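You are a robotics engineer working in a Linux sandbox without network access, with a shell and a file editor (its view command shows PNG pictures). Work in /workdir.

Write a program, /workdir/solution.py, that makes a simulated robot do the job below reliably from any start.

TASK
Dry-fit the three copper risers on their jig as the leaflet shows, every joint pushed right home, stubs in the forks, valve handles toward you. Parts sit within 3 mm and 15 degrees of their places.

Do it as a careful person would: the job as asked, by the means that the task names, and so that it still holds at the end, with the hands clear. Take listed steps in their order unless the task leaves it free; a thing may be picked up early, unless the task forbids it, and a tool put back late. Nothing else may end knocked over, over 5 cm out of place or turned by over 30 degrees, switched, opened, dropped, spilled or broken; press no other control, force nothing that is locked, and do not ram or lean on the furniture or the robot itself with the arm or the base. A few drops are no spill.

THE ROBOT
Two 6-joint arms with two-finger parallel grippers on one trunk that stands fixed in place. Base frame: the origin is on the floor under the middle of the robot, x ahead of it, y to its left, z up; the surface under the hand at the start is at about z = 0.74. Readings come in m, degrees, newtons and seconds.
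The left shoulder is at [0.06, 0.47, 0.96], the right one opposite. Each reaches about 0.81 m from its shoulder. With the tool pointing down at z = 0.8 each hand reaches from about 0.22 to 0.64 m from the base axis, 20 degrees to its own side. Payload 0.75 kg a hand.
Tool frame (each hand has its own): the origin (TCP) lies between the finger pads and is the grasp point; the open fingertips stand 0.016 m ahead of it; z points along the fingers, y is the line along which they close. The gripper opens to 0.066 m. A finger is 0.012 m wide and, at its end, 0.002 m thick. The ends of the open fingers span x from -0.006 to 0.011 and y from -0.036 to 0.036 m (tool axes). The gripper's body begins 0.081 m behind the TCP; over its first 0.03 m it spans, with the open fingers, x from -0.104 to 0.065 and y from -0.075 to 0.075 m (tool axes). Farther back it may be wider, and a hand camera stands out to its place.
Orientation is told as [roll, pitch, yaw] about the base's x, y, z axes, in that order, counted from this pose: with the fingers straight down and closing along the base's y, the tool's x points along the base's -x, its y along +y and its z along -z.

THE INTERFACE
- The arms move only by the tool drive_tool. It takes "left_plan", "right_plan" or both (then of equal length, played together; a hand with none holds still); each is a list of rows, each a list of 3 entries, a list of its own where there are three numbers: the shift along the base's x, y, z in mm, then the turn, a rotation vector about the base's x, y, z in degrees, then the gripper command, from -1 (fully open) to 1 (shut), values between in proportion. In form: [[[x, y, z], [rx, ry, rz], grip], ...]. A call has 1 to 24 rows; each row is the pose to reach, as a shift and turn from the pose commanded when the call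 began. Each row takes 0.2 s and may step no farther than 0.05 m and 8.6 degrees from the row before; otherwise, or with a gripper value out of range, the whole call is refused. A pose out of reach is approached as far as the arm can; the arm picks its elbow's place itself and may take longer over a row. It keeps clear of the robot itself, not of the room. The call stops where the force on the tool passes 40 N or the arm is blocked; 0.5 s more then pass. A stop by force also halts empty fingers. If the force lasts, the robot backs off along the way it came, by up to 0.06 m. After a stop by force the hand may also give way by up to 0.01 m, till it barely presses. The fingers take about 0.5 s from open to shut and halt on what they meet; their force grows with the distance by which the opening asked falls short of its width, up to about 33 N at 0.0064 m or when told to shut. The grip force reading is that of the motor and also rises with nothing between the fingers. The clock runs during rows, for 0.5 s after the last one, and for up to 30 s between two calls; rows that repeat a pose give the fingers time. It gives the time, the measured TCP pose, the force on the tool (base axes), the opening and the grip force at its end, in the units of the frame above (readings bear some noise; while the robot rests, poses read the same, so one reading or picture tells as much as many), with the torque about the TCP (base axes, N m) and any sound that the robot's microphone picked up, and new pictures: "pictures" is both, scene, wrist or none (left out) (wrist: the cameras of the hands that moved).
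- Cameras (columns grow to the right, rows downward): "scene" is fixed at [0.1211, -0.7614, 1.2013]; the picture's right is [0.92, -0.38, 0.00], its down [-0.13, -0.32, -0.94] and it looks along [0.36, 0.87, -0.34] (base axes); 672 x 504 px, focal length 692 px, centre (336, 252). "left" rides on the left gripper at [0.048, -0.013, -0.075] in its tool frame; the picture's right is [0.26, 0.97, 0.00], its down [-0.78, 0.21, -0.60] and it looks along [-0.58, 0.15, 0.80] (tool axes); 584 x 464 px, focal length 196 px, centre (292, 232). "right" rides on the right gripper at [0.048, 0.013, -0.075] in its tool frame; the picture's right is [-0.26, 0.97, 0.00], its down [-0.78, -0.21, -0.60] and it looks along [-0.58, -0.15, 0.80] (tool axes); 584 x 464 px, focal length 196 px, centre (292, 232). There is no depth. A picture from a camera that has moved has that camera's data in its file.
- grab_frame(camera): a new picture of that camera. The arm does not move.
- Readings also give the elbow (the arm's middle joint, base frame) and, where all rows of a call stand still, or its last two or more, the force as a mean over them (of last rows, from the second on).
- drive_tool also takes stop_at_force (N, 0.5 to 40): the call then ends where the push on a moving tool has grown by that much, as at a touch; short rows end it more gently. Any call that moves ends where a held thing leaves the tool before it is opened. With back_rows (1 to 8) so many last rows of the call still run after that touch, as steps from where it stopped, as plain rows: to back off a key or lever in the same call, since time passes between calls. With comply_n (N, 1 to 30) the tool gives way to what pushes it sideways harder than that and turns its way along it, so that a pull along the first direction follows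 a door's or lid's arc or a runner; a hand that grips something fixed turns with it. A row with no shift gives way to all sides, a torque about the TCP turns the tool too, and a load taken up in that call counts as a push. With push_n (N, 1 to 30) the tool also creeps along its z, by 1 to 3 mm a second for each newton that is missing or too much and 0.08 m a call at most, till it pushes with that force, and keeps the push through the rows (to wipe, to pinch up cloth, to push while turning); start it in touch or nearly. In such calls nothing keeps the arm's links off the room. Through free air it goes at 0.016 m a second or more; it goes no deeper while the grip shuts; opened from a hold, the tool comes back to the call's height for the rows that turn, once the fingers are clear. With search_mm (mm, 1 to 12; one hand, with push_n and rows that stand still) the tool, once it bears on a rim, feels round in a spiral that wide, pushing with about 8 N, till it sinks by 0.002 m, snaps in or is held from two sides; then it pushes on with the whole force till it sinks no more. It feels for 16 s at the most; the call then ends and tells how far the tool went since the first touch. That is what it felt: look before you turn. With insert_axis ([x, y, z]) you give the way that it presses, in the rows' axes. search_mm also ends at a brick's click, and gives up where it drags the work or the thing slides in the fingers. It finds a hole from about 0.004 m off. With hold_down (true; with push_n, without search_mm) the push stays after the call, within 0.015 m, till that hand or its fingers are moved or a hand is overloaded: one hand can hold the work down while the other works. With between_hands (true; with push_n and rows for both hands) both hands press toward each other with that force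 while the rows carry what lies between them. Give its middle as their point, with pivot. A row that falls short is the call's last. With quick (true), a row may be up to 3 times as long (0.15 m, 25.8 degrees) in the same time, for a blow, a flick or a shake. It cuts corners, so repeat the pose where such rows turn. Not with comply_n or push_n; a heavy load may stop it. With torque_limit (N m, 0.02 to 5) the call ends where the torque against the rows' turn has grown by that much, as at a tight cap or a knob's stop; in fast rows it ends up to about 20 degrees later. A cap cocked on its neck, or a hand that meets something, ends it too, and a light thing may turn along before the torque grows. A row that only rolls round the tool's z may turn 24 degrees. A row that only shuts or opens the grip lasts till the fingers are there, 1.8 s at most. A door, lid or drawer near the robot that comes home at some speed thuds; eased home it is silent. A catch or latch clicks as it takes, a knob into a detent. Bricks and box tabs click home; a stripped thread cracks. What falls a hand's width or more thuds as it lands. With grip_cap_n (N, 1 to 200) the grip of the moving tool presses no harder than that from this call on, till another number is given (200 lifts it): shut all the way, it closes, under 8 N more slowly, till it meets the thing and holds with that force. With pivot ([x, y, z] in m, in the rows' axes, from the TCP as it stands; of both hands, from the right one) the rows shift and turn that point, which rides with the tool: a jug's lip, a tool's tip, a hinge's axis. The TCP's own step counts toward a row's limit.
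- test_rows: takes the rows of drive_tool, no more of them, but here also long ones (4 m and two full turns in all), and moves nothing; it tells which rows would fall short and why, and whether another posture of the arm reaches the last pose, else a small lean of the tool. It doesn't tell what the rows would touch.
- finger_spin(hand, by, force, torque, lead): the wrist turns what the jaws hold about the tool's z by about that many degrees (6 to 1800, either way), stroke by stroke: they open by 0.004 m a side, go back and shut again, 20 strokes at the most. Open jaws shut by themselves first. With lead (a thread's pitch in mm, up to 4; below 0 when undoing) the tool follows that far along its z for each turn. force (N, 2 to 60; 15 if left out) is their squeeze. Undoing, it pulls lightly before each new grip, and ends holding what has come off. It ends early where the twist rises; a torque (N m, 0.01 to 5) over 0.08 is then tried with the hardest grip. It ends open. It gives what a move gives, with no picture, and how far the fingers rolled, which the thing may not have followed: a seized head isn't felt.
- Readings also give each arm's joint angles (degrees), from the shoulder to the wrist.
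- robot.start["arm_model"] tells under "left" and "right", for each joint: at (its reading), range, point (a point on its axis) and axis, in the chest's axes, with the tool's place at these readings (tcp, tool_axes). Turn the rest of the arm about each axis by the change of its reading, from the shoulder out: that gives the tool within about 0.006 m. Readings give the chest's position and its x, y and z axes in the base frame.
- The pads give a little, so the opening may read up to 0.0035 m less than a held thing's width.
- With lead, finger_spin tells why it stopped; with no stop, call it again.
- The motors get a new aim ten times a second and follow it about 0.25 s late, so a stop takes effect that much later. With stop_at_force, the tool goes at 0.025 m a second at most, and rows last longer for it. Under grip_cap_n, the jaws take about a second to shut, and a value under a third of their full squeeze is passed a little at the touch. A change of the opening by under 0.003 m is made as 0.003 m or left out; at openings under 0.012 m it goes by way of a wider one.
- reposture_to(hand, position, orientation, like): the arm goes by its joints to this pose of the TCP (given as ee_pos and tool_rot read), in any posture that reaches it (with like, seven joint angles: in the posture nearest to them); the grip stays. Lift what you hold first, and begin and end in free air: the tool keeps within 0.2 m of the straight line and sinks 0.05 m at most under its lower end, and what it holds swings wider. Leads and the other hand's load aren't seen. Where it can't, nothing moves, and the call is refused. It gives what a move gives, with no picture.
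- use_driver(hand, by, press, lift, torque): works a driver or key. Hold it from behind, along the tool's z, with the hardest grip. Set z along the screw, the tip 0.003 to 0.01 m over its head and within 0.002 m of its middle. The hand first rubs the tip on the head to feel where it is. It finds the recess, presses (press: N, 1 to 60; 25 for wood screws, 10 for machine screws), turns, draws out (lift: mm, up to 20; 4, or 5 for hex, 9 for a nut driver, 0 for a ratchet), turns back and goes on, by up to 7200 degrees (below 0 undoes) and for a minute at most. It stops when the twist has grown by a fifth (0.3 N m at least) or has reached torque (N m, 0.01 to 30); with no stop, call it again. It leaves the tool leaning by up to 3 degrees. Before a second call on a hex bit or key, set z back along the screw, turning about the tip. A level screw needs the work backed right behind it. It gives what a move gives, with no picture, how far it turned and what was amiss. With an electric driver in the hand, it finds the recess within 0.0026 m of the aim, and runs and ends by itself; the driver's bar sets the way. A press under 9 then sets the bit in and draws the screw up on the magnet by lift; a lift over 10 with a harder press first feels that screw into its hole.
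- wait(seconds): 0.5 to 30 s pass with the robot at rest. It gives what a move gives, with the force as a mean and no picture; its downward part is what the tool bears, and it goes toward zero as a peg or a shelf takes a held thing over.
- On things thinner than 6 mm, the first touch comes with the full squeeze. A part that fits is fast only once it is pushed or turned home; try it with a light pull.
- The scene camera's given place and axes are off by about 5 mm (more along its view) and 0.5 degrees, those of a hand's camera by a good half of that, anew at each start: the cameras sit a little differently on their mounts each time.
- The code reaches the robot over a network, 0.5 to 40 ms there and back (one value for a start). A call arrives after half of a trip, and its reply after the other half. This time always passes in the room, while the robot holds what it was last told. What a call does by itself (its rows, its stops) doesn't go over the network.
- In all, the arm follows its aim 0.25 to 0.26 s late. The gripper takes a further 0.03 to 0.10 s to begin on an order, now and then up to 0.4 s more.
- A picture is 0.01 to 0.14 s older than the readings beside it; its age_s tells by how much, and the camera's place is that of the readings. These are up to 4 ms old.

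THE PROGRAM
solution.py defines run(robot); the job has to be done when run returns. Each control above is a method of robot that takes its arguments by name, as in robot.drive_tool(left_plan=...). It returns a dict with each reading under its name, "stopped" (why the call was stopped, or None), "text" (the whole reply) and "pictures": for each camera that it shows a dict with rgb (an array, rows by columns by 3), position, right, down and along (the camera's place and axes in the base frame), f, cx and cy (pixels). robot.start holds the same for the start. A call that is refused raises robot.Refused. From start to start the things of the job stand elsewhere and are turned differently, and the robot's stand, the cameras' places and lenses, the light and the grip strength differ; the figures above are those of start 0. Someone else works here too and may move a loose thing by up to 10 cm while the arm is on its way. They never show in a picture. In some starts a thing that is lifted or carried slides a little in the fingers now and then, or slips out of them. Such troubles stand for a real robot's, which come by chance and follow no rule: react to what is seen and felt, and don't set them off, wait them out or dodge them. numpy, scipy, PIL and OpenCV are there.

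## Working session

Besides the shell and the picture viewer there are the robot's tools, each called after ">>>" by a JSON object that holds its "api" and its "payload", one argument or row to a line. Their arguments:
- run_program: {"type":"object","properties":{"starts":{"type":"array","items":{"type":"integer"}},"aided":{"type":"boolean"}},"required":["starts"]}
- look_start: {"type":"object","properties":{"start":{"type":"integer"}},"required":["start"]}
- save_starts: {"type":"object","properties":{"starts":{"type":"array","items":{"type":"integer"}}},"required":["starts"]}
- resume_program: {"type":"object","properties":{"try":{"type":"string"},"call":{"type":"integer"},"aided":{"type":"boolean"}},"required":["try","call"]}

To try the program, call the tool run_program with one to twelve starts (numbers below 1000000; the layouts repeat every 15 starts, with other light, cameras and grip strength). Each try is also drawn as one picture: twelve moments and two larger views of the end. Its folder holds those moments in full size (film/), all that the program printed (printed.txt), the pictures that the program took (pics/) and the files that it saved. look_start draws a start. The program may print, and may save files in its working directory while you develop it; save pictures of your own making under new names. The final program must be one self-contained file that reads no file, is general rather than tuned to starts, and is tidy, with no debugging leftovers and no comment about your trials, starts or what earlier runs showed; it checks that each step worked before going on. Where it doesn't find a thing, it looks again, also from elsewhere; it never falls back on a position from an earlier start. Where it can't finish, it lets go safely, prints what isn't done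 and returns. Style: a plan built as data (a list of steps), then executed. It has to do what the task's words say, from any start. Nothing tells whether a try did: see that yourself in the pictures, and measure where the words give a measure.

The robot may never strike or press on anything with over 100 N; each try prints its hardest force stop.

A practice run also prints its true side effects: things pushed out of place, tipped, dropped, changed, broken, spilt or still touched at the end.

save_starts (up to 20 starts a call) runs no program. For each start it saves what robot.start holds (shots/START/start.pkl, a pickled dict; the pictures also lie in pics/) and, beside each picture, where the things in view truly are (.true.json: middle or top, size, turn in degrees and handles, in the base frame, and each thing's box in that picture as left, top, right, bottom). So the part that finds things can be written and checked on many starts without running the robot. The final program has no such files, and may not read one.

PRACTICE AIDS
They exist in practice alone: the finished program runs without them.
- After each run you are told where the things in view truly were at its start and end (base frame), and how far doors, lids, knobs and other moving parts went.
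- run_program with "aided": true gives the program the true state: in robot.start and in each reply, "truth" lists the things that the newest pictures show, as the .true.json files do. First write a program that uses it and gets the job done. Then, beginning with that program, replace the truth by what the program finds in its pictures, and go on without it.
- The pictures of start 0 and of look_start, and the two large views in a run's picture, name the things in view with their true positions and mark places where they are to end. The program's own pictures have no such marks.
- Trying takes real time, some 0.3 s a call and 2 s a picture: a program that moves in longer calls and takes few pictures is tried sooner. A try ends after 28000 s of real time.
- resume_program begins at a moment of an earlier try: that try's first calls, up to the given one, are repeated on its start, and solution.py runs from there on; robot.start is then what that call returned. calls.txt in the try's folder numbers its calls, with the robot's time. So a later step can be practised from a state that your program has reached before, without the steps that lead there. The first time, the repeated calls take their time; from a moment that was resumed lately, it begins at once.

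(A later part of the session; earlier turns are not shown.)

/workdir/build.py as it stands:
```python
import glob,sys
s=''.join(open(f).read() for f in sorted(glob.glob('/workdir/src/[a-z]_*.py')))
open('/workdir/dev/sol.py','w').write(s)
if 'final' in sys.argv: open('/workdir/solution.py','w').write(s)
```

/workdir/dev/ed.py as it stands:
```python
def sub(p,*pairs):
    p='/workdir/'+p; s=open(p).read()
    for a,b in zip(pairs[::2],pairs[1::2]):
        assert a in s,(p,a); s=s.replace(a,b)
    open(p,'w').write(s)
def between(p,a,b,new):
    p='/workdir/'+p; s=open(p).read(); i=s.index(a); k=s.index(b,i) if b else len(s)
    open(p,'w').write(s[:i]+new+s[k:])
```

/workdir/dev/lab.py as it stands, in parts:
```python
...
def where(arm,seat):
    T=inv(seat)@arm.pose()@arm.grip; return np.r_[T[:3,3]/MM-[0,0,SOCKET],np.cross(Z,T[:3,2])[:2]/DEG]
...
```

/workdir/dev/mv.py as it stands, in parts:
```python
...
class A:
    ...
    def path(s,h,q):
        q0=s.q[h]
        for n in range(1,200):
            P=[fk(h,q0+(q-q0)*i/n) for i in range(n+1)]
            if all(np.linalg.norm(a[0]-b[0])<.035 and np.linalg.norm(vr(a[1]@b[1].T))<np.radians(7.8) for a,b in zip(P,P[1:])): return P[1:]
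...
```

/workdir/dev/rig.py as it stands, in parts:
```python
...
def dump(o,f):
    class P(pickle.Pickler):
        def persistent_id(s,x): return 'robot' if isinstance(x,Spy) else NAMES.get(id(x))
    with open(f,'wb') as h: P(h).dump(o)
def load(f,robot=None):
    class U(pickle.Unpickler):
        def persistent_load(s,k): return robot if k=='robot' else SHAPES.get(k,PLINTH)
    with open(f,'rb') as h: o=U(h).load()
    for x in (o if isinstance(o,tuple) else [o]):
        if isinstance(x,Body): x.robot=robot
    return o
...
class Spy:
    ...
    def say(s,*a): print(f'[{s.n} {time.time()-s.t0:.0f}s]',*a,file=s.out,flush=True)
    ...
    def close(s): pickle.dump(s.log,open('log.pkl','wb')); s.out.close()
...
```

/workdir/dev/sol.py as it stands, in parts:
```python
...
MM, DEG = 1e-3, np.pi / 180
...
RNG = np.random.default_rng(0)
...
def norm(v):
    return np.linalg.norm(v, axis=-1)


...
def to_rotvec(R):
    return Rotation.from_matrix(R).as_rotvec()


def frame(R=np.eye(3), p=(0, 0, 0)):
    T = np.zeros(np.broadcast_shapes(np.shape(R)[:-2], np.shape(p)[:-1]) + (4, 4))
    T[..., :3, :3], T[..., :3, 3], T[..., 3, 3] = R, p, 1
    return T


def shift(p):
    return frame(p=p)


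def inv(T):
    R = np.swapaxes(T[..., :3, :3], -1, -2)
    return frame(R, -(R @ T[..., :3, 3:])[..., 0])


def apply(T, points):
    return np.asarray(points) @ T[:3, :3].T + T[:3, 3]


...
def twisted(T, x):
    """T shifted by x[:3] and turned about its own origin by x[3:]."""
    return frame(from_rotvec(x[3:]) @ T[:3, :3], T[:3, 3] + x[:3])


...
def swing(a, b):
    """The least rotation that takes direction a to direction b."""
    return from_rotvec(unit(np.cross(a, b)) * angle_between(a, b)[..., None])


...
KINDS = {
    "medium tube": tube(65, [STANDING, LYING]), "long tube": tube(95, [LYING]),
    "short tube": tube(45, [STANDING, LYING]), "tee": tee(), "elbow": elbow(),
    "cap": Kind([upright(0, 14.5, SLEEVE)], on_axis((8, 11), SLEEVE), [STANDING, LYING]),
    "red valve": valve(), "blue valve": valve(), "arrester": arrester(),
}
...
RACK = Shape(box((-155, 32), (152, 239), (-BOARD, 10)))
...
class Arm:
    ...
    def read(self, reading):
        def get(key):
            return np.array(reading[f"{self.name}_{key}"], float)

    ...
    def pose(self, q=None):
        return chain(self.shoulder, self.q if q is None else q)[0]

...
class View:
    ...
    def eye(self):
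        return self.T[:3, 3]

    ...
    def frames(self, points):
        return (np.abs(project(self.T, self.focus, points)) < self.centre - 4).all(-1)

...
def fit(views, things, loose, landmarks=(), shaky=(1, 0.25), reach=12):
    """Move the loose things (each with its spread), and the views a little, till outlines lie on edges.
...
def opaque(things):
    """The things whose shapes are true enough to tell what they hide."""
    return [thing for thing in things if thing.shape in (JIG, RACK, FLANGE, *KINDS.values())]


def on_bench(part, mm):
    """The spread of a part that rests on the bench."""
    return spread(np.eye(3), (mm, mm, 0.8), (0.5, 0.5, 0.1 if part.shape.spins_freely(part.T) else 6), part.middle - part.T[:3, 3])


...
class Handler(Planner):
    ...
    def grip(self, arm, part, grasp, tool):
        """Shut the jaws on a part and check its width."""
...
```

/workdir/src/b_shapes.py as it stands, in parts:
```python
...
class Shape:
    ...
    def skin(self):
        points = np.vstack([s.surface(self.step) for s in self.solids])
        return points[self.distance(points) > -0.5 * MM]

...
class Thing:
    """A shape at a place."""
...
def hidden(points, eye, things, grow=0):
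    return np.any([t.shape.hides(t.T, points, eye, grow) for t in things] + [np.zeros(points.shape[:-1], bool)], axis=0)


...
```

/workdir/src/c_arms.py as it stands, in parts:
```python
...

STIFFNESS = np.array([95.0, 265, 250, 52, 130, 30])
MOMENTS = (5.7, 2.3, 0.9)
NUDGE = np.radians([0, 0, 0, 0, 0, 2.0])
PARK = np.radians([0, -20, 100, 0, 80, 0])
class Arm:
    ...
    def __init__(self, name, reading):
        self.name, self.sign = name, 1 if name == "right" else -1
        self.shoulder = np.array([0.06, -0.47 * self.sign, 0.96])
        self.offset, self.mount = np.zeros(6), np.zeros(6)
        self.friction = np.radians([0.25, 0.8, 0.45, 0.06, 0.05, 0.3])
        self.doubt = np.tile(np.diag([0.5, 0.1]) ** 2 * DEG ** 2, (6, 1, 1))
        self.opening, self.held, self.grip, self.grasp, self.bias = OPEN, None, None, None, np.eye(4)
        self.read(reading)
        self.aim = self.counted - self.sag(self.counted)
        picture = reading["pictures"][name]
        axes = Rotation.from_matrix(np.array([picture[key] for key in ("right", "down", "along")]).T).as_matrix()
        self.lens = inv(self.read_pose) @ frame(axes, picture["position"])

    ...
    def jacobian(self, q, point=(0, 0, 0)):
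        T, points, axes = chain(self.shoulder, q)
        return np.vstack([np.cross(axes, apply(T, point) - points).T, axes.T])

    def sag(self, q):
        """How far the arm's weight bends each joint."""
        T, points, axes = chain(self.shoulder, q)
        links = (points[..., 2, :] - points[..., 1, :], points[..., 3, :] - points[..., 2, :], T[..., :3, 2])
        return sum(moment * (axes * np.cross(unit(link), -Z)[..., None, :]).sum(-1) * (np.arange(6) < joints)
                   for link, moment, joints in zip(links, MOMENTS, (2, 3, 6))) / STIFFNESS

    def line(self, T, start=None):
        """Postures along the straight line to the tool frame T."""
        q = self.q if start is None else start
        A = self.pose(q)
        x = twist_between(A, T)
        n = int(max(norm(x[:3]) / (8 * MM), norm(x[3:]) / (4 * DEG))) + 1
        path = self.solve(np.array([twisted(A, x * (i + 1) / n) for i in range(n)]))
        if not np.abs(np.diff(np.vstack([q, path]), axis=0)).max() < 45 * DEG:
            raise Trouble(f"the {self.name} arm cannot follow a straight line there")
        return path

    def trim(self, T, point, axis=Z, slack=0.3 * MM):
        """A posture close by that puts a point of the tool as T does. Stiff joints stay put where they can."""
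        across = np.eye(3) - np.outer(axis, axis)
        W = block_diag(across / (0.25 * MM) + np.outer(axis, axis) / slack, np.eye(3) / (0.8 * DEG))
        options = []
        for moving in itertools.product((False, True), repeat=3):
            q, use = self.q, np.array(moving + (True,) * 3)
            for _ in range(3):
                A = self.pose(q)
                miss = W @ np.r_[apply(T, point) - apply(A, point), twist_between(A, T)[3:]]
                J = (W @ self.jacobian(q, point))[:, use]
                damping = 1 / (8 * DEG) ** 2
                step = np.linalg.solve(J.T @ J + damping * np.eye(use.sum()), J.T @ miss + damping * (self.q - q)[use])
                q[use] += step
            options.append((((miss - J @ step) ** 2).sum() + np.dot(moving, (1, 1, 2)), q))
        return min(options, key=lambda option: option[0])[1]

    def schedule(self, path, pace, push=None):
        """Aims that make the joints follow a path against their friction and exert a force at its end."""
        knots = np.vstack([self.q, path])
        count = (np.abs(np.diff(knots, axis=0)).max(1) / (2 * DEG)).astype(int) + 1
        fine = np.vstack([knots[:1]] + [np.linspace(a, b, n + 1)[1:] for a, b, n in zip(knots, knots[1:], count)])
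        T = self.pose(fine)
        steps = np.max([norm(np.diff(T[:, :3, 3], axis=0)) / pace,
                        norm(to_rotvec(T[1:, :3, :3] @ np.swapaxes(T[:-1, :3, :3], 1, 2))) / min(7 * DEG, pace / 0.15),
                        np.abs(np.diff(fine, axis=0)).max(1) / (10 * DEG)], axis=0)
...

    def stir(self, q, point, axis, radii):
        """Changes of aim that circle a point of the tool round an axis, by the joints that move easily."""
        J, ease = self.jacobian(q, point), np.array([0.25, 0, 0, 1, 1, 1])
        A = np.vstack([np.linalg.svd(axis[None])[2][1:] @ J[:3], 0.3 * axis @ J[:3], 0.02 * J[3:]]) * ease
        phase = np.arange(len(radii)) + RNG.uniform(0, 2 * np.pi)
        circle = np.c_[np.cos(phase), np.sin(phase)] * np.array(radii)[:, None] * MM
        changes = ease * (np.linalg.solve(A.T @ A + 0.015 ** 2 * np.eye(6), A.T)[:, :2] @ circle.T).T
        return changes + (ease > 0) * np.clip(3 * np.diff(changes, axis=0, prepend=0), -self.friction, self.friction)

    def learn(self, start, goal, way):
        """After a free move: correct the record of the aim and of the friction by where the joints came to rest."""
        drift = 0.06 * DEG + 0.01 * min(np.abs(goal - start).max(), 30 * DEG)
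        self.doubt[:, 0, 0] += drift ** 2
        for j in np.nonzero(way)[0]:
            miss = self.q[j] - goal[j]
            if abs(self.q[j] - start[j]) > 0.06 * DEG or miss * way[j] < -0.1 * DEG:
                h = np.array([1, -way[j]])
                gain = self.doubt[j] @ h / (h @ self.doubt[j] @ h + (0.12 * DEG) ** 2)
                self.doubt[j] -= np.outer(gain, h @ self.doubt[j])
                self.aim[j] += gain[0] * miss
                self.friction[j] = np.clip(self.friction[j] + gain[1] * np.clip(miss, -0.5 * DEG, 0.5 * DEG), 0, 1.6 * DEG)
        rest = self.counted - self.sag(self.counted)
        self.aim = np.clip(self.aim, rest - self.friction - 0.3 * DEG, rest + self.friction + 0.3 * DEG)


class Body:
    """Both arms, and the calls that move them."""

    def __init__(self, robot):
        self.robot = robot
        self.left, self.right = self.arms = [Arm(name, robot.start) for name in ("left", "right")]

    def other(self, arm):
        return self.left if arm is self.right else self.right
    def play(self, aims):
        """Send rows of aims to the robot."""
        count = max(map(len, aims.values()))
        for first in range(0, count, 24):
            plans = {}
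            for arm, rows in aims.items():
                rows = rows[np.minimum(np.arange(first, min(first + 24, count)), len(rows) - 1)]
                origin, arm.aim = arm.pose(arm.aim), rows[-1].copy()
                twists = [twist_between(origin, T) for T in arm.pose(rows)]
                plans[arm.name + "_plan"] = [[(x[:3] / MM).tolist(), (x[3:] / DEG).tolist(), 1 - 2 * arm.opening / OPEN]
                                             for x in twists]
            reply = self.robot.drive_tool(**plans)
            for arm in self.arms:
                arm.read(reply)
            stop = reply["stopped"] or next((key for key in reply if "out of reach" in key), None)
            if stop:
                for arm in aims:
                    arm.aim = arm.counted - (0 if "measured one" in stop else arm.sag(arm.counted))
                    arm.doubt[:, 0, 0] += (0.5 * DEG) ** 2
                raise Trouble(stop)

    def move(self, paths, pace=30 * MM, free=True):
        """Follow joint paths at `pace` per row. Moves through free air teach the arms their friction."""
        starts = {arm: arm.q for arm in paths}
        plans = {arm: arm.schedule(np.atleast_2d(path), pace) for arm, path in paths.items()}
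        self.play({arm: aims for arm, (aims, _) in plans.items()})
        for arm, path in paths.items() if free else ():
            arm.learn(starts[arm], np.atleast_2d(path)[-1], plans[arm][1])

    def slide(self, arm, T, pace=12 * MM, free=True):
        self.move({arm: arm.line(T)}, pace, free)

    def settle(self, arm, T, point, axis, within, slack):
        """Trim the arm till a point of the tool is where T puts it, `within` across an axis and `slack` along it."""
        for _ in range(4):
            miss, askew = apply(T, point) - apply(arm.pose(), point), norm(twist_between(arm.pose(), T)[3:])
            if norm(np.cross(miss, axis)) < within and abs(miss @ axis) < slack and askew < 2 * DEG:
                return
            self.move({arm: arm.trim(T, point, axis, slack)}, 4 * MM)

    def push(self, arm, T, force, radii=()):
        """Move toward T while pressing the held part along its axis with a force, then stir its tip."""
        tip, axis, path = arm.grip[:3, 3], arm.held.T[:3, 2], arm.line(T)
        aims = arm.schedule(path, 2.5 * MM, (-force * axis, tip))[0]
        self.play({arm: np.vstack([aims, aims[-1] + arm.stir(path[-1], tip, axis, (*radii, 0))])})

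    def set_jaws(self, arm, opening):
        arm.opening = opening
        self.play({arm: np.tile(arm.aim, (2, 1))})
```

```bash
cd /workdir && cat > tmp/l2.py <<'E'
import sys; sys.path.insert(0,'/workdir/dev')
from rig import *
import glob
for run,name,a,b in (('028_start3','right',76,100),('028_start3','left',114,168),('028_start13','left',77,156)):
    log=pickle.load(open(f'runs/{run}/log.pkl','rb'))
    cp=max(f for f in glob.glob(f'runs/{run}/cp*.pkl') if int(f[-8:-4])<=a)
    j=load(cp); arm=getattr(j,name); arm.held=None; done=False
    for i,(nm,k,r) in enumerate(log):
        n=i+1
        if nm=='drive_tool': arm.read(r); clock=r['clock']; done=False
        elif a<=n<=b and not done:
            T=[t for t in r.get('truth',[]) if 'medium' in t['name']]
            t=min(T,key=lambda t:norm(np.array(t['centre'])-arm.pose()[:3,3])); done=True
            print(n,clock,(apply(inv(arm.pose()),t['centre'])/MM).round(1),'world',((t['centre']-arm.pose()[:3,3])/MM).round(1),t['tilt'],arm.width)
    print(t)
E
python3 tmp/l2.py
```

```text
79 241.4 [ 8.5 -0.   9.1] world [ -0.   -0.6 -12.5] 1 0.0146
85 253.8 [ 8.4 -1.1  8.4] world [  1.1  -1.  -11.8] 1 0.0146
90 262.3 [ 8.6 -0.4  9. ] world [  0.2  -0.7 -12.4] 1 0.0146
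98 282.1 [ 8.9 -1.4  8.7] world [  1.   -0.9 -12.4] 1 0.0146
{'name': 'medium cut tube', 'centre': [0.546, -0.05, 0.801], 'size': [0.016, 0.016, 0.065], 'yaw': 130.0, 'tilt': 1, 'foot_top_z': [0.769, 0.834]}
118 337.9 [4.1 2.2 7.1] world [ 1.8 -4.3 -7.1] 0 0.0147
124 351.1 [4.8 2.3 7.5] world [ 2.  -4.3 -7.8] 1 0.0147
130 362.7 [3.8 2.3 7.4] world [ 1.7 -4.8 -7. ] 1 0.0147
135 370.9 [4.3 2.7 7.1] world [ 2.2 -4.2 -7.3] 1 0.0147
143 389.8 [4.5 1.9 7.4] world [ 1.4 -4.3 -7.6] 1 0.0147
146 393.2 [4.8 1.8 7.2] world [ 1.2 -3.9 -7.8] 1 0.0147
151 426.9 [4.2 1.6 7. ] world [ 1.  -4.1 -7.1] 1 0.0147
155 432.6 [4.2 2.  6.8] world [ 1.6 -3.9 -7.1] 2 0.0147
165 457.4 [4.4 2.3 7.2] world [ 1.8 -4.3 -7.4] 1 0.0147
{'name': 'medium cut tube', 'centre': [0.545, 0.03, 0.801], 'size': [0.016, 0.016, 0.065], 'yaw': -6.0, 'tilt': 1, 'foot_top_z': [0.768, 0.834]}
81 255.8 [-17.3  -1.6  30.5] world [  4.1  -5.4 -34.5] 3 0.0144
87 268.3 [-16.9  -1.5  31. ] world [  4.1  -6.5 -34.5] 2 0.0144
90 271.6 [-16.5  -1.6  31. ] world [  4.   -6.6 -34.3] 2 0.0144
96 282.7 [-16.4  -1.1  31.6] world [  4.2  -7.4 -34.7] 1 0.0144
100 290.1 [-16.3  -1.2  31. ] world [  3.9  -6.9 -34.2] 1 0.0144
106 301.0 [-16.4  -0.8  31.6] world [  4.2  -7.2 -34.6] 1 0.0144
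109 304.4 [-15.8  -1.5  31.3] world [  4.6  -6.7 -34.1] 1 0.0144
114 321.0 [-15.7  -1.   31.5] world [  4.1  -7.  -34.2] 1 0.0144
120 332.4 [-16.   -1.5  31.1] world [  5.3  -5.7 -34.1] 3 0.0144
128 349.4 [-16.4  -1.2  31.2] world [  4.9  -5.8 -34.4] 3 0.0144
131 353.2 [-17.2  -1.5  31.2] world [  4.8  -5.1 -34.9] 4 0.0144
137 365.2 [-16.8  -0.9  30.6] world [  4.1  -5.6 -34.2] 4 0.0144
141 375.2 [-16.9  -1.6  30.5] world [  4.4  -5.2 -34.3] 4 0.0144
147 385.6 [-16.3  -1.3  31.2] world [  4.2  -7.7 -34.1] 1 0.0144
153 396.8 [-15.8  -1.3  30.8] world [  4.9  -7.9 -33.4] 0 0.0144
{'name': 'medium cut tube', 'centre': [0.595, 0.0, 0.801], 'size': [0.016, 0.016, 0.065], 'yaw': -1.0, 'tilt': 0, 'foot_top_z': [0.768, 0.833]}
```

```bash
cd /workdir && python3 - <<'E'
import cv2,numpy as np
ims=[cv2.imread(f'runs/028_start3/{n}_m.jpg') for n in ('0080','0091','0119','0156')]
cv2.imwrite('tmp/m.png',np.vstack([np.hstack(ims[:2]),np.hstack(ims[2:])]))
E
```

```text
(no output)
```

View /workdir/tmp/m.png

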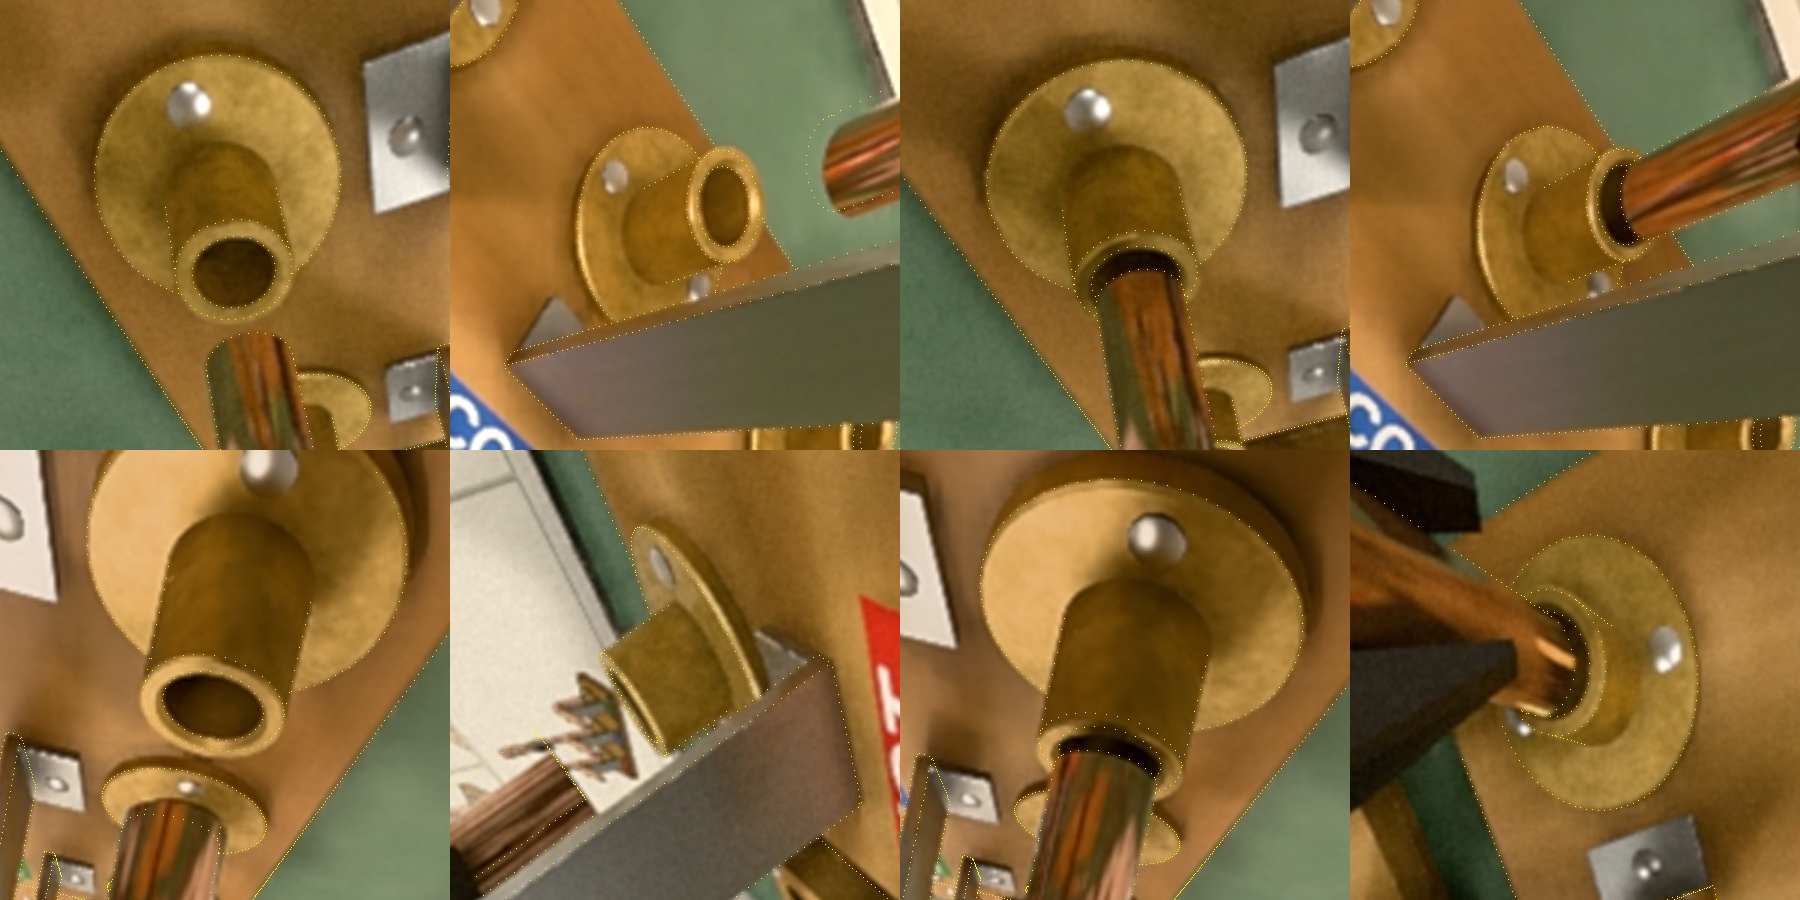

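```bash
cd /workdir && ls runs/028_start*/*_s.jpg | tr '\n' ' '; python3 - <<'E'
import cv2,numpy as np,glob
F=sorted(glob.glob('runs/028_start3/*_s.jpg'))+sorted(glob.glob('runs/028_start13/*_s.jpg'))
ims=[cv2.resize(cv2.imread(f),(450,450),interpolation=cv2.INTER_AREA) for f in F]
while len(ims)%4: ims.append(0*ims[0])
cv2.imwrite('tmp/m.png',np.vstack([np.hstack(ims[i:i+4]) for i in range(0,len(ims),4)]))
E
```

```text
runs/028_start13/0073_s.jpg runs/028_start13/0164_s.jpg runs/028_start13/0200_s.jpg runs/028_start13/0216_s.jpg runs/028_start13/0250_s.jpg runs/028_start13/0262_s.jpg runs/028_start3/0071_s.jpg runs/028_start3/0110_s.jpg runs/028_start3/0176_s.jpg runs/028_start3/0194_s.jpg runs/028_start8/0074_s.jpg 
```

View /workdir/tmp/m.png

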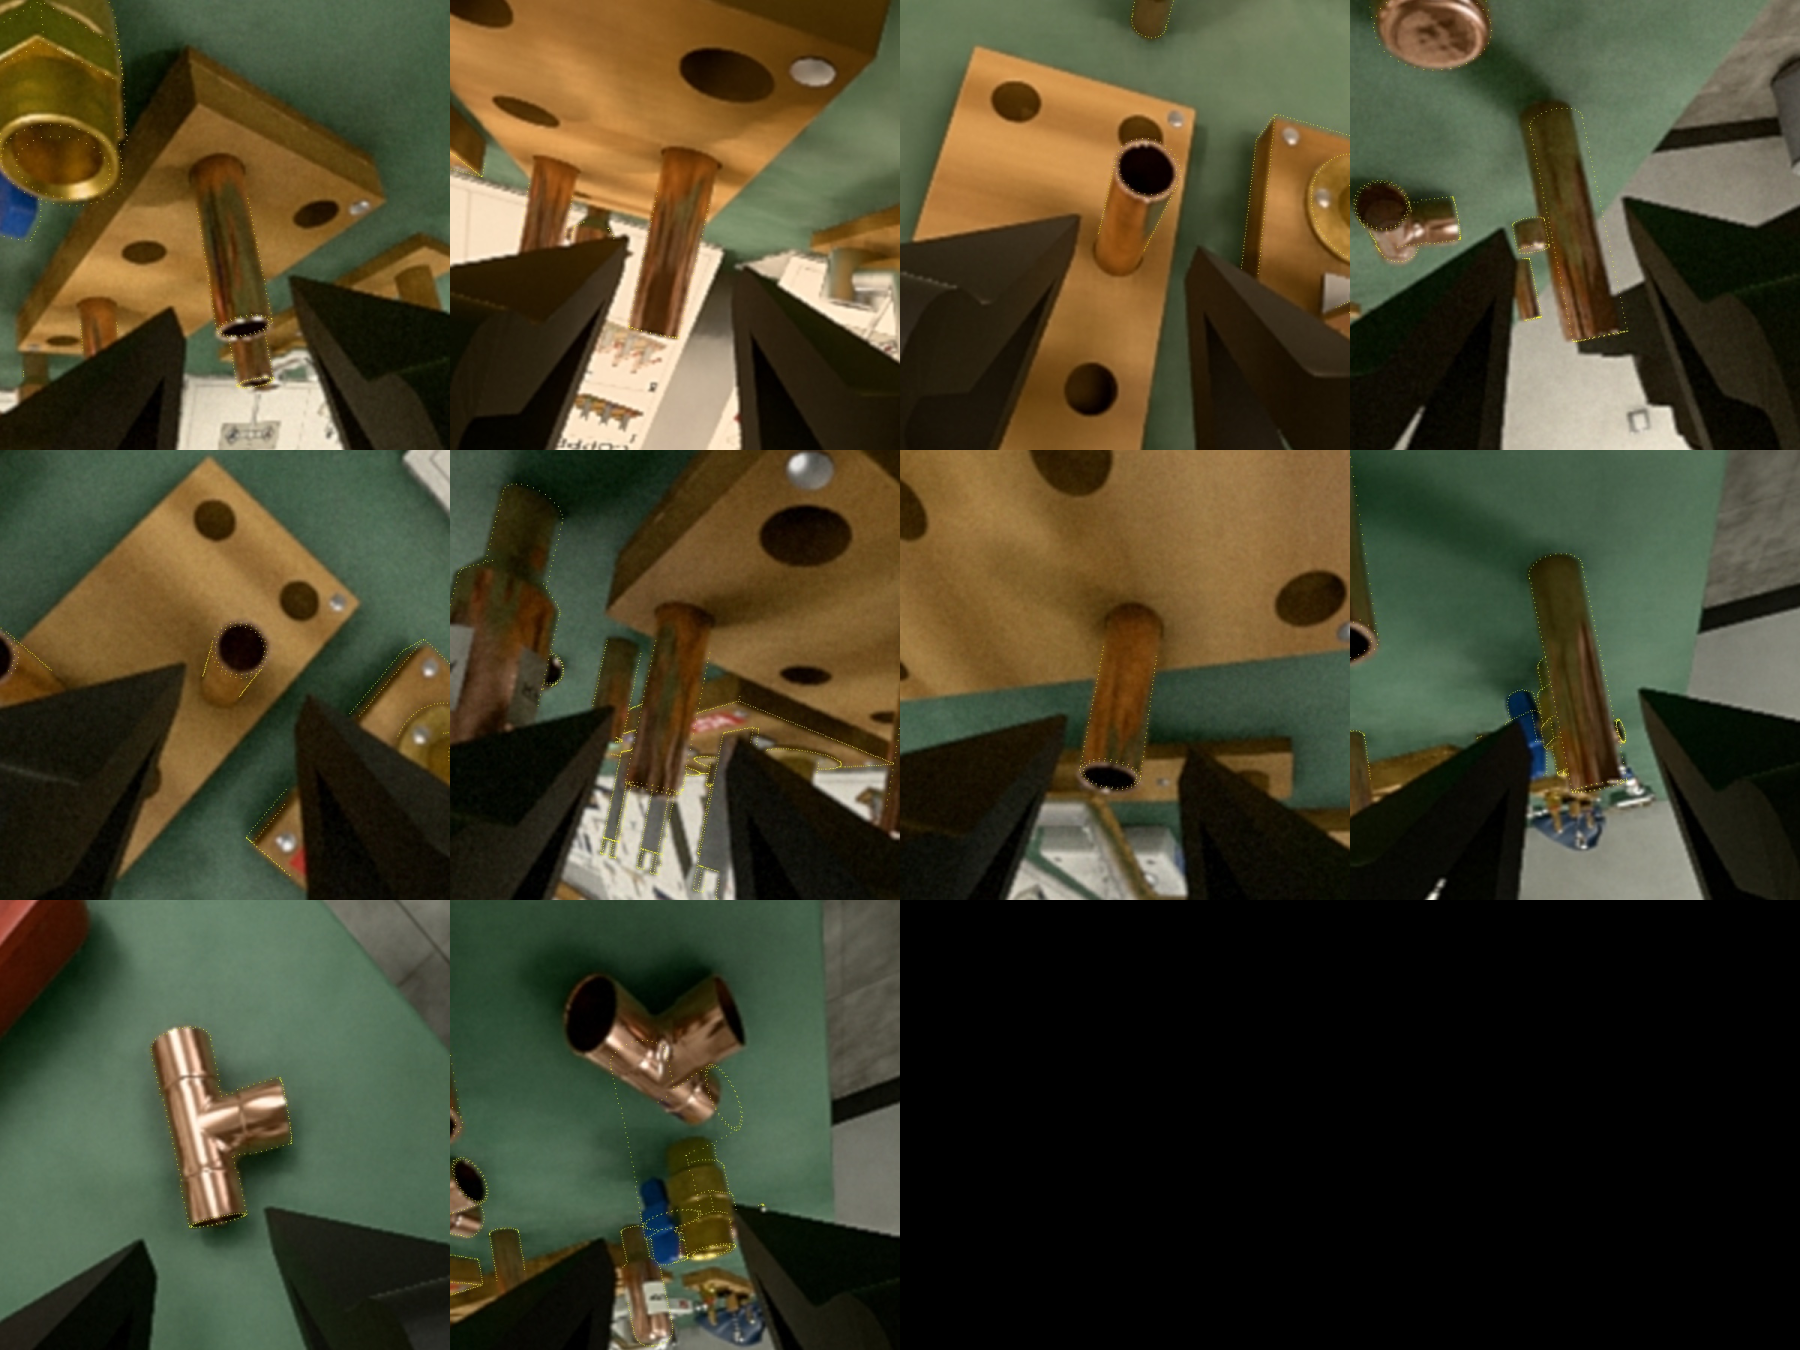

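```bash
cd /workdir && cat dev/ghost.py | head -30; cat > tmp/v1.py <<'E'
import sys; sys.path.insert(0,'/workdir/dev')
from rig import *
C=[]
for n in range(15):
    j0,V,P,T=load(f'tmp/sv{n}.pkl'); j=load(f'tmp/w{n}.pkl'); c=[]
    things=opaque(j.things())
    for p in j.loose:
        pts=apply(p.T,p.shape.skin[::len(p.shape.skin)//12])
        for v in V:
            d=norm(v.eye-p.middle)
            if d<.17 and (v.frames(pts)&~hidden(pts,v.eye,v.screens+[t for t in things if t is not p and t.shape is not RACK])).mean()>.9: c.append((v,things,p,d))
    RNG.shuffle(c); C+=c[:16]; print(n,len(c),end='; ')
dump(C,'tmp/single.pkl'); print(Counter(c[2].name for c in C),np.percentile([c[3] for c in C],(0,25,50,75,100)))
E
OMP_NUM_THREADS=1 python3 tmp/v1.py
```

```text
from rig import *
def worldn(n):
    "a planner with the parts found in layout n"
    j0,V,P,T=load(f'/workdir/tmp/sv{n}.pkl'); w=load(f'/workdir/tmp/w{n}.pkl')
    j=Job.__new__(Job); j.arms=w.arms; j.left,j.right=w.arms; j.mounted={}; j.places={}; j.furnish(w.jig.T,P); j.loose=w.parts
    for a in j.arms: a.bias=np.eye(4); a.grasp=None
    if n==1:
        k=KINDS['blue valve']; j.loose.append(Thing('blue valve',k,j.bench@frame(turn(2,1.),(-.264,.27,0))@k.rests[0]))
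    return j
def ghostly(j):
    j.rows=0
    def move(paths,pace=30*MM,free=True):
        for a,p in paths.items():
            j.rows+=len(a.schedule(np.atleast_2d(p),pace)[0])+2.5
            a.counted=np.atleast_2d(p)[-1]-a.offset; a.aim=a.counted-a.sag(a.counted)
            if a.held: a.held.T=a.pose()@a.grip
    def jaws(a,o): a.opening=o; a.width=o if o else j.w-.002
    grip=j.grip
    def g(arm,part,grasp,tool): j.w=part.shape.grasps.width[grasp]; grip(arm,part,grasp,tool); part.T=arm.pose()@arm.grip
    def join(arm,step,visit):
        t=time.process_time(); j.watch(arm,step,visit); o=j.other(arm); w=o.camera()[:3,3]-visit.pose[:3,3]; w0=arm.camera()[:3,3]-visit.pose[:3,3]
        print(f'      watch d{norm(w)/MM:.0f} axis{angle_between(w,visit.pose[:3,2])/DEG:.0f} own{angle_between(w,w0)/DEG:.0f} {time.process_time()-t:.1f}s')
        j.slide(arm,shift(visit.way[1])@visit.tool); j.slide(arm,visit.tool)
    j.move=move; j.set_jaws=jaws; j.look=lambda a:None; j.sights=lambda *a:True; j.grip=g; j.join=join; j.gauge=lambda *a:None
    sol.fit=lambda *a,**k:None
    take=j.take
    def tk(part,m): print('    take',told(j,part,m),flush=True); take(part,m)
    j.take=tkTraceback (most recent call last):
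  File "/workdir/tmp/v1.py", line 6, in <module>
    things=opaque(j.things())
                  ~~~~~~~~^^
  File "/workdir/dev/sol.py", line 1323, in things
    return [thing for thing in [*self.fixtures, *self.mounted.values(), *self.loose] if thing not in but]
                                                 ^^^^^^^^^^^^
AttributeError: 'Job' object has no attribute 'mounted'. Did you mean: 'mount'?
```

```bash
cd /workdir && sed -i "s/j0,V,P,T=load(f'tmp\/sv{n}.pkl'); j=load(f'tmp\/w{n}.pkl'); c=\[\]/j0,V,P,T=load(f'tmp\/sv{n}.pkl'); j=worldn(n); c=[]/; s/from rig import/from ghost import/" tmp/v1.py && OMP_NUM_THREADS=1 python3 tmp/v1.py; cat > tmp/v2.py <<'E'
import sys; sys.path.insert(0,'/workdir/dev')
from rig import *
C=load('tmp/single.pkl')
def bench(tag,sig=3,err=2.5):
    rng=np.random.default_rng(1); E=[]; t=time.time()
    for v,things,p,d in C:
        T0,V0=p.T,v.T
        for k in range(2):
            p.T=twisted(T0,on_bench(p,err)@rng.normal(size=6)*[1,1,1,1,1,.5])
            s=sol.fit([v],things,{p:on_bench(p,sig)},shaky=(.01,.01),reach=REACH)[p]
            e=p.middle-apply(T0,p.shape.middle); E.append((norm(e)/MM,s,'tube' in p.name)); v.T=V0
        p.T=T0; v.__dict__.pop('tones',None); v.__dict__.pop('unscreened',None)
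    E=np.array(E); u=E[:,2]>0
    print(tag,'median',np.median(E[:,0]).round(2),'>2mm',(E[:,0]>2).mean().round(3),'>3.5',(E[:,0]>3.5).mean().round(3),'tubes>2',(E[u,0]>2).mean().round(3),'share good',np.percentile(E[E[:,0]<2,1],(2,10,50)),'bad',np.percentile(E[E[:,0]>3.5,1],(10,50,90)),f'{time.time()-t:.0f}s',flush=True)
REACH=12
if __name__=='__main__': bench('old')
E
OMP_NUM_THREADS=1 python3 tmp/v2.py
```

```text
0 0; 1 0; 2 0; 3 0; 4 0; 5 0; 6 0; 7 0; 8 0; 9 0; 10 0; 11 0; 12 0; 13 0; 14 0; Traceback (most recent call last):
  File "/workdir/tmp/v1.py", line 13, in <module>
    dump(C,'tmp/single.pkl'); print(Counter(c[2].name for c in C),np.percentile([c[3] for c in C],(0,25,50,75,100)))
                                                                  ~~~~~~~~~~~~~^^^^^^^^^^^^^^^^^^^^^^^^^^^^^^^^^^^^
    return _quantile_unchecked(
        a, q, axis, out, overwrite_input, method, keepdims, weights)
    return _ureduce(a,
                    func=_quantile_ureduce_func,
    ...<5 lines>...
                    overwrite_input=overwrite_input,
                    method=method)
    r = func(a, **kwargs)
    result = _quantile(arr,
                       quantiles=q,
    ...<2 lines>...
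                       out=out,
                       weights=wgt)
    slices_having_nans = np.isnan(arr[-1, ...])
                                  ~~~^^^^^^^^^
IndexError: index -1 is out of bounds for axis 0 with size 0
Traceback (most recent call last):
  File "/workdir/tmp/v2.py", line 16, in <module>
    if __name__=='__main__': bench('old')
                             ~~~~~^^^^^^^
  File "/workdir/tmp/v2.py", line 13, in bench
    E=np.array(E); u=E[:,2]>0
                     ~^^^^^
IndexError: too many indices for array: array is 1-dimensional, but 2 were indexed
```

```bash
cd /workdir && sed -i "s/d<.17/d<.235/" tmp/v1.py && OMP_NUM_THREADS=1 python3 tmp/v1.py 2>&1 | tail -3; OMP_NUM_THREADS=1 python3 tmp/v2.py 2>&1 | tail -3
```

```text
0 3; 1 3; 2 1; 3 2; 4 2; 5 2; 6 5; 7 5; 8 5; 9 0; 10 3; 11 3; 12 5; 13 2; 14 5; Counter({'arrester': 19, 'medium tube': 18, 'short tube': 3, 'blue valve': 3, 'red valve': 2, 'cap': 1}) [0.21 0.22 0.23 0.23 0.23]
old median 1.5 >2mm 0.25 >3.5 0.065 tubes>2 0.357 share good [0.27 0.32 0.54] bad [0.18 0.3  0.36] 2s
```

```bash
cd /workdir
cat > tmp/e1.py <<'E'
import sys; sys.path.insert(0,'dev')
from ed import *
f='src/c_arms.py'
sub(f,'''STIFFNESS = np.array([95.0, 265, 250, 52, 130, 30])
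MOMENTS = (5.7, 2.3, 0.9)
''','''STIFFNESS = np.array([95.0, 265, 300, 67, 120, 30])
FRICTION = np.radians([0.26, 0.09, 0.36, 0.08, 0.06, 0.27])
GEAR_LOSS = np.array([0, 0.53, 0, 0, 0, 0])
MOMENTS = (4.8, 2.7, 0.57)
''','''        self.offset, self.mount = np.zeros(6), np.zeros(6)
        self.friction = np.radians([0.25, 0.8, 0.45, 0.06, 0.05, 0.3])
        self.doubt = np.tile(np.diag([0.5, 0.1]) ** 2 * DEG ** 2, (6, 1, 1))
''','''        self.offset, self.mount, self.excess = np.zeros((3, 6))
''','''        self.aim = self.counted - self.sag(self.counted)
''','''        self.aim = self.counted - self.sag(self.counted) + 0.4 * GEAR_LOSS * np.abs(self.sag(self.counted))
''','''    def trim(self, T, point, axis=Z, slack=0.3 * MM):''','''    def trim(self, start, T, point, axis, slack):''',
'''            q, use = self.q, np.array(moving + (True,) * 3)''','''            q, use = start.copy(), np.array(moving + (True,) * 3)''',
'damping * (self.q - q)[use]','damping * (start - q)[use]',
'np.dot(moving, (1, 1, 2))','np.dot(moving, (1, 1, 2.5))',
'''np.eye(3) / (0.8 * DEG))''','''np.eye(3) / DEG)''',
'''    def line(self, T, start=None):''','''    def friction(self, q):
        """How far each joint's aim has to lead it before it moves."""
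        return FRICTION + GEAR_LOSS * np.abs(self.sag(q))

    def line(self, T):''','''        q = self.q if start is None else start
        A = self.pose(q)
''','''        A = self.pose()
''','np.vstack([q, path]), axis=0)).max() < 45','np.vstack([self.q, path]), axis=0)).max() < 45')
between(f,'    def schedule(','    def stir(','''    def paced(self, path, pace):
        """Postures along a path, one for each row, that ease in and out."""
        knots = np.vstack([self.q, path])
        count = (np.abs(np.diff(knots, axis=0)).max(1) / (2 * DEG)).astype(int) + 1
        fine = np.vstack([knots[:1]] + [np.linspace(a, b, n + 1)[1:] for a, b, n in zip(knots, knots[1:], count)])
        T = self.pose(fine)
        steps = np.max([norm(np.diff(T[:, :3, 3], axis=0)) / pace,
                        norm(to_rotvec(T[1:, :3, :3] @ np.swapaxes(T[:-1, :3, :3], 1, 2))) / min(7 * DEG, pace / 0.15),
                        np.abs(np.diff(fine, axis=0)).max(1) / (10 * DEG)], axis=0)
        s = np.r_[0, np.cumsum(steps + 1e-9)]
        n = int(s[-1] + min(s[-1], 1)) + 1
        speed = np.minimum(np.minimum(np.arange(1, n + 1) / 1.5, np.arange(n, 0, -1) / 2.5), 1)
        at = np.cumsum(speed) / speed.sum() * s[-1]
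        return np.stack([np.interp(at, s, column) for column in fine.T], 1)

    def schedule(self, path, pace, push=None):
        """Aims that make the joints follow a path against their friction, and then exert a push or come to ease."""
        rows, slow = self.paced(path, pace), pace < 20 * MM
        driven = np.abs(rows - self.q).max(0) > 0.02 * DEG
        self.excess *= np.exp(-np.abs(rows - self.q).max() / (30 * DEG))
        lead = self.aim + self.sag(self.counted) - self.counted
        ease, friction, aims = np.where(driven, -self.excess, lead), self.friction(rows[-1]), []
        if push is not None:
            ease = ease + self.jacobian(rows[-1], push[1])[:3].T @ push[0] / STIFFNESS

        def add(q, way, rate, until=np.inf):
            nonlocal lead
            while True:
                gap = ease + friction * way * driven - lead
                lead = lead + gap / max(1, np.abs(gap).max() / rate)
                aims.append(q - self.offset - self.sag(q - self.offset) + lead)
                if np.abs(gap).max() - rate <= until:
                    return

        way = np.sign(rows[0] - self.q)
        if slow and driven[1:3].any():
            add(self.q, way, 0.5 * DEG, 0.2 * DEG)
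        for before, q in zip([self.q, *rows], rows):
            way = np.where(np.abs(q - before) > 1e-5, np.sign(q - before), way)
            add(q, way, 0.8 * DEG)
        if driven[:3].any():
            add(rows[-1], way, 0.5 * DEG, 0)
        if push is None:
            for nudge in (1, -1, 0):
                add(rows[-1], 0, 0.35 * DEG)
                aims[-1] += slow * nudge * NUDGE
        return np.array(aims), driven

''')
sub(f,'''np.clip(3 * np.diff(changes, axis=0, prepend=0), -self.friction, self.friction)''','np.clip(3 * np.diff(changes, axis=0, prepend=0), -FRICTION, FRICTION)')
between(f,'    def learn(','class Body','\n')
sub(f,'''                    arm.doubt[:, 0, 0] += (0.5 * DEG) ** 2
''','')
between(f,'    def move(','    def slide(','''    def move(self, paths, pace=30 * MM, free=True):
        """Follow joint paths at `pace` per row. Moves through free air teach how far the joints overshoot their goals."""
        plans = {arm: arm.schedule(path, pace) for arm, path in paths.items()}
        self.play({arm: aims for arm, (aims, _) in plans.items()})
        for arm, path in paths.items() if free else ():
            arm.excess += 0.35 * plans[arm][1] * np.clip(arm.q - np.atleast_2d(path)[-1], -0.6 * DEG, 0.6 * DEG)

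''')
sub(f,'arm.trim(T, point, axis, slack)','arm.trim(arm.q, T, point, axis, slack)','askew < 2 * DEG','askew < 2.5 * DEG')
between(f,'    def push(','    def set_jaws','''    def push(self, arm, T, axis, force, radii=()):
        """Bring the held part's tip in line with T, move it there against an axis with a force, then stir it."""
        tip = arm.grip[:3, 3]
        lined = arm.trim(arm.q, shift((arm.held.T[:3, 3] - apply(T, tip)) @ axis * axis) @ T, tip, axis, 3 * MM)
        end = arm.trim(lined, T, tip, axis, 0.5 * MM)
        aims = arm.schedule([lined, end], 2.5 * MM, (-force * axis, tip))[0]
        self.play({arm: np.vstack([aims, aims[-1] + arm.stir(end, tip, axis, (*radii, 0))])})

''')
E
python3 tmp/e1.py && python3 build.py && cat > solution.py <<'E'
import sys; sys.path.insert(0,'/workdir/dev')
from rig import *
def run(robot):
    s=Spy(robot); b=Body(s); arm=b.left
    try:
        b.move({a:PARK for a in b.arms})
        arm.held=Thing('t',KINDS['medium tube'],np.eye(4))
        for q,axis in (([-36,50,37,-21,48,-139],Z),([-27,50,52,-70,58,105],Z),([-36,42,70,40,50,0],Z),([-30,45,52,-40,58,20],-X)):
            q=np.radians(q); T=arm.pose(q); arm.grip=inv(T)@frame(swing(Z,axis),T[:3,3]-35*MM*axis); tip=arm.grip[:3,3]
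            b.move({arm:q}); H=[];P=[]
            def err(T): d=(apply(arm.pose(),tip)-apply(T,tip))/MM; return d@swing(Z,axis)
            for i in range(9):
                T1=shift(RNG.normal(size=3)*.5*MM)@T; n=s.n; c=s.last['clock']
                b.settle(arm,T1,tip,axis,.6*MM,2*MM); H.append([*err(T1),s.n-n,s.last['clock']-c]); c=s.last['clock']
                T2=shift(-7*MM*axis)@T1; b.push(arm,T2,axis,.5); P.append([*err(T2),s.last['clock']-c])
            s.say(q/DEG,'\n',np.c_[H,P].round(1))
    finally: s.close()
E
```

```text
(no output)
```

>>> {"api": "run_program", "payload": {
  "starts": [13]
}}

```text
start 13: the program ran to its end; ended at 311 s after 140 calls; force stops 0; side effects: none; picture: runs/031_start13/film.png
truly, at the start (base frame, m): medium cut tube middle [0.458, 0.172, 0.778], turned 90.0 degrees; medium cut tube middle [0.506, 0.218, 0.778], turned 90.0 degrees; medium cut tube middle [0.554, 0.172, 0.778], turned 90.0 degrees; bright copper tee middle [0.346, 0.2, 0.749], turned -167.0 degrees; bright copper tee middle [0.341, -0.194, 0.749], turned 152.0 degrees; bright copper elbow middle [0.435, 0.024, 0.749], turned 132.0 degrees; long cut tube middle [0.632, -0.205, 0.748], turned -8.0 degrees; bright end cap middle [0.409, 0.222, 0.747], turned -89.0 degrees; long cut tube middle [0.54, -0.19, 0.754], turned 0.0 degrees; bright end cap middle [0.392, -0.03, 0.747], turned 126.0 degrees; long cut tube middle [0.492, -0.19, 0.754], turned 0.0 degrees; bright end cap middle [0.33, -0.123, 0.747], turned -115.0 degrees; short cut tube middle [0.467, 0.092, 0.762], turned 131.0 degrees; short cut tube middle [0.353, -0.067, 0.762], turned -70.0 degrees; red-handled ball valve middle [0.442, -0.103,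 0.765], turned 82.0 degrees; water hammer arrester middle [0.674, 0.233, 0.78], turned 109.0 degrees
truly, at the end (base frame, m): medium cut tube middle [0.458, 0.172, 0.778], turned 90.0 degrees; medium cut tube middle [0.506, 0.218, 0.778], turned 90.0 degrees; medium cut tube middle [0.554, 0.172, 0.778], turned 90.0 degrees; bright copper tee middle [0.346, 0.2, 0.749], turned -167.0 degrees; bright copper tee middle [0.341, -0.194, 0.749], turned 152.0 degrees; bright copper elbow middle [0.435, 0.024, 0.749], turned 132.0 degrees; long cut tube middle [0.632, -0.205, 0.748], turned -8.0 degrees; bright end cap middle [0.409, 0.222, 0.747], turned -89.0 degrees; long cut tube middle [0.54, -0.19, 0.754], turned 0.0 degrees; bright end cap middle [0.392, -0.03, 0.747], turned 126.0 degrees; long cut tube middle [0.492, -0.19, 0.754], turned 0.0 degrees; bright end cap middle [0.33, -0.123, 0.747], turned -115.0 degrees; short cut tube middle [0.467, 0.092, 0.762], turned 131.0 degrees; short cut tube middle [0.353, -0.067, 0.762], turned -70.0 degrees; red-handled ball valve middle [0.442, -0.103, 0.765], turned 82.0 degrees; water hammer arrester middle [0.674, 0.233, 0.78], turned 109.0 degrees
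```

```bash
cd /workdir && cat runs/031_start13/exp.txt
```

```text
[39 70s] [ -36.   50.   37.  -21.   48. -139.] 
 [[-1.1  1.1 -1.1  4.   7.7  0.7 -0.4  0.2  2.1]
 [-0.7 -0.5 -1.3  4.   9.9  1.1  0.2 -0.8  2.1]
 [-1.6  0.5 -4.7  4.   9.5  0.2  0.3 -2.8  1.9]
 [ 0.7 -0.4  4.5  4.   7.8  1.3  0.5 -3.3  2.6]
 [-0.  -0.5 -1.4  1.   2.7  0.4 -0.3 -2.5  2.1]
 [ 0.3 -0.2  0.4  2.   4.1 -1.   0.  -3.9  2.3]
 [ 0.9  0.3  2.9  4.   8.8 -1.5  0.6 -7.   2.5]
 [ 0.2 -0.2 -1.5  2.   4.2  1.1 -0.4  2.2  2.1]
 [ 0.2 -0.5  0.9  2.   4.9  2.  -0.2  0.4  2.3]]
[68 126s] [-27.  50.  52. -70.  58. 105.] 
 [[ 0.4  0.1  0.5  1.   2.1  0.9 -0.2 -1.5  2.3]
 [-0.6 -0.2 -0.4  4.   9.3  0.9 -0.1  2.6  2.1]
 [-0.   0.  -1.   3.   6.3  0.6 -0.1 -0.4  2.1]
 [ 0.2 -0.2  1.4  2.   4.1 -0.2  0.2 -2.   2.3]
 [ 0.1  0.  -0.9  1.   2.9 -1.5  0.5 -3.6  2.1]
 [-0.5 -0.   0.4  2.   4.9  0.3  0.5 -2.7  2.3]
 [ 0.4  0.4 -1.9  1.   2.7  0.7 -0.2  0.1  2.1]
 [ 0.4 -0.1  0.6  1.   2.7  0.  -0.2 -1.3  2.3]
 [-0.4  0.2  0.9  3.   5.6  0.7 -0.2 -1.9  2.3]]
[100 181s] [-36.  42.  70.  40.  50.   0.] 
 [[ 0.4 -0.1 -0.1  2.   2.9 -1.3  1.4 -0.2  2.2]
 [-0.1  0.9 -1.1  4.   7.4 -0.8  1.1 -2.4  2.1]
 [-0.4 -0.3  1.2  2.   4.   0.9  0.1  0.3  2.4]
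 [-0.1  0.4  0.6  2.   4.  -0.6  0.5 -1.5  2.3]
 [-0.2  0.  -1.8  2.   4.   0.6 -0.8  0.8  2.1]
 [ 0.2  0.3  0.2  2.   4.   0.4 -0.9  1.4  2.3]
 [ 0.2 -0.2  1.7  2.   4.1  0.8 -0.1 -0.3  2.3]
 [-0.   0.   0.6  2.   3.8  0.4 -1.   0.5  2.4]
 [-0.2  0.7 -1.5  4.   6.6  0.  -0.6  1.1  2.1]]
[140 239s] [-30.  45.  52. -40.  58.  20.] 
 [[ 2.8 -0.7 -1.2  4.   8.1 -1.6 -0.4 -0.2  2.4]
 [ 0.5 -0.3 -0.5  4.   8.3 -2.3 -0.5  0.2  2.3]
 [-0.1  0.2 -0.1  2.   4.6 -2.7 -0.1 -0.1  2.3]
 [-0.3 -1.3 -1.5  4.   8.3 -1.3  2.6 -2.8  1.9]
 [-0.4  0.2  0.6  2.   4.  -3.8  3.1 -1.2  2.1]
 [ 0.1  0.2 -0.2  2.   4.7 -1.   1.  -1.3  2.3]
 [ 1.5  0.1  0.5  4.   8.4 -1.1  2.7 -1.4  2.3]
 [ 6.1 -1.1 -3.1  4.   8.3 -6.8  0.3  0.8  2.3]
 [-0.3  1.1 -2.   4.   8.5 -5.8  0.3  1.5  2.1]]
```

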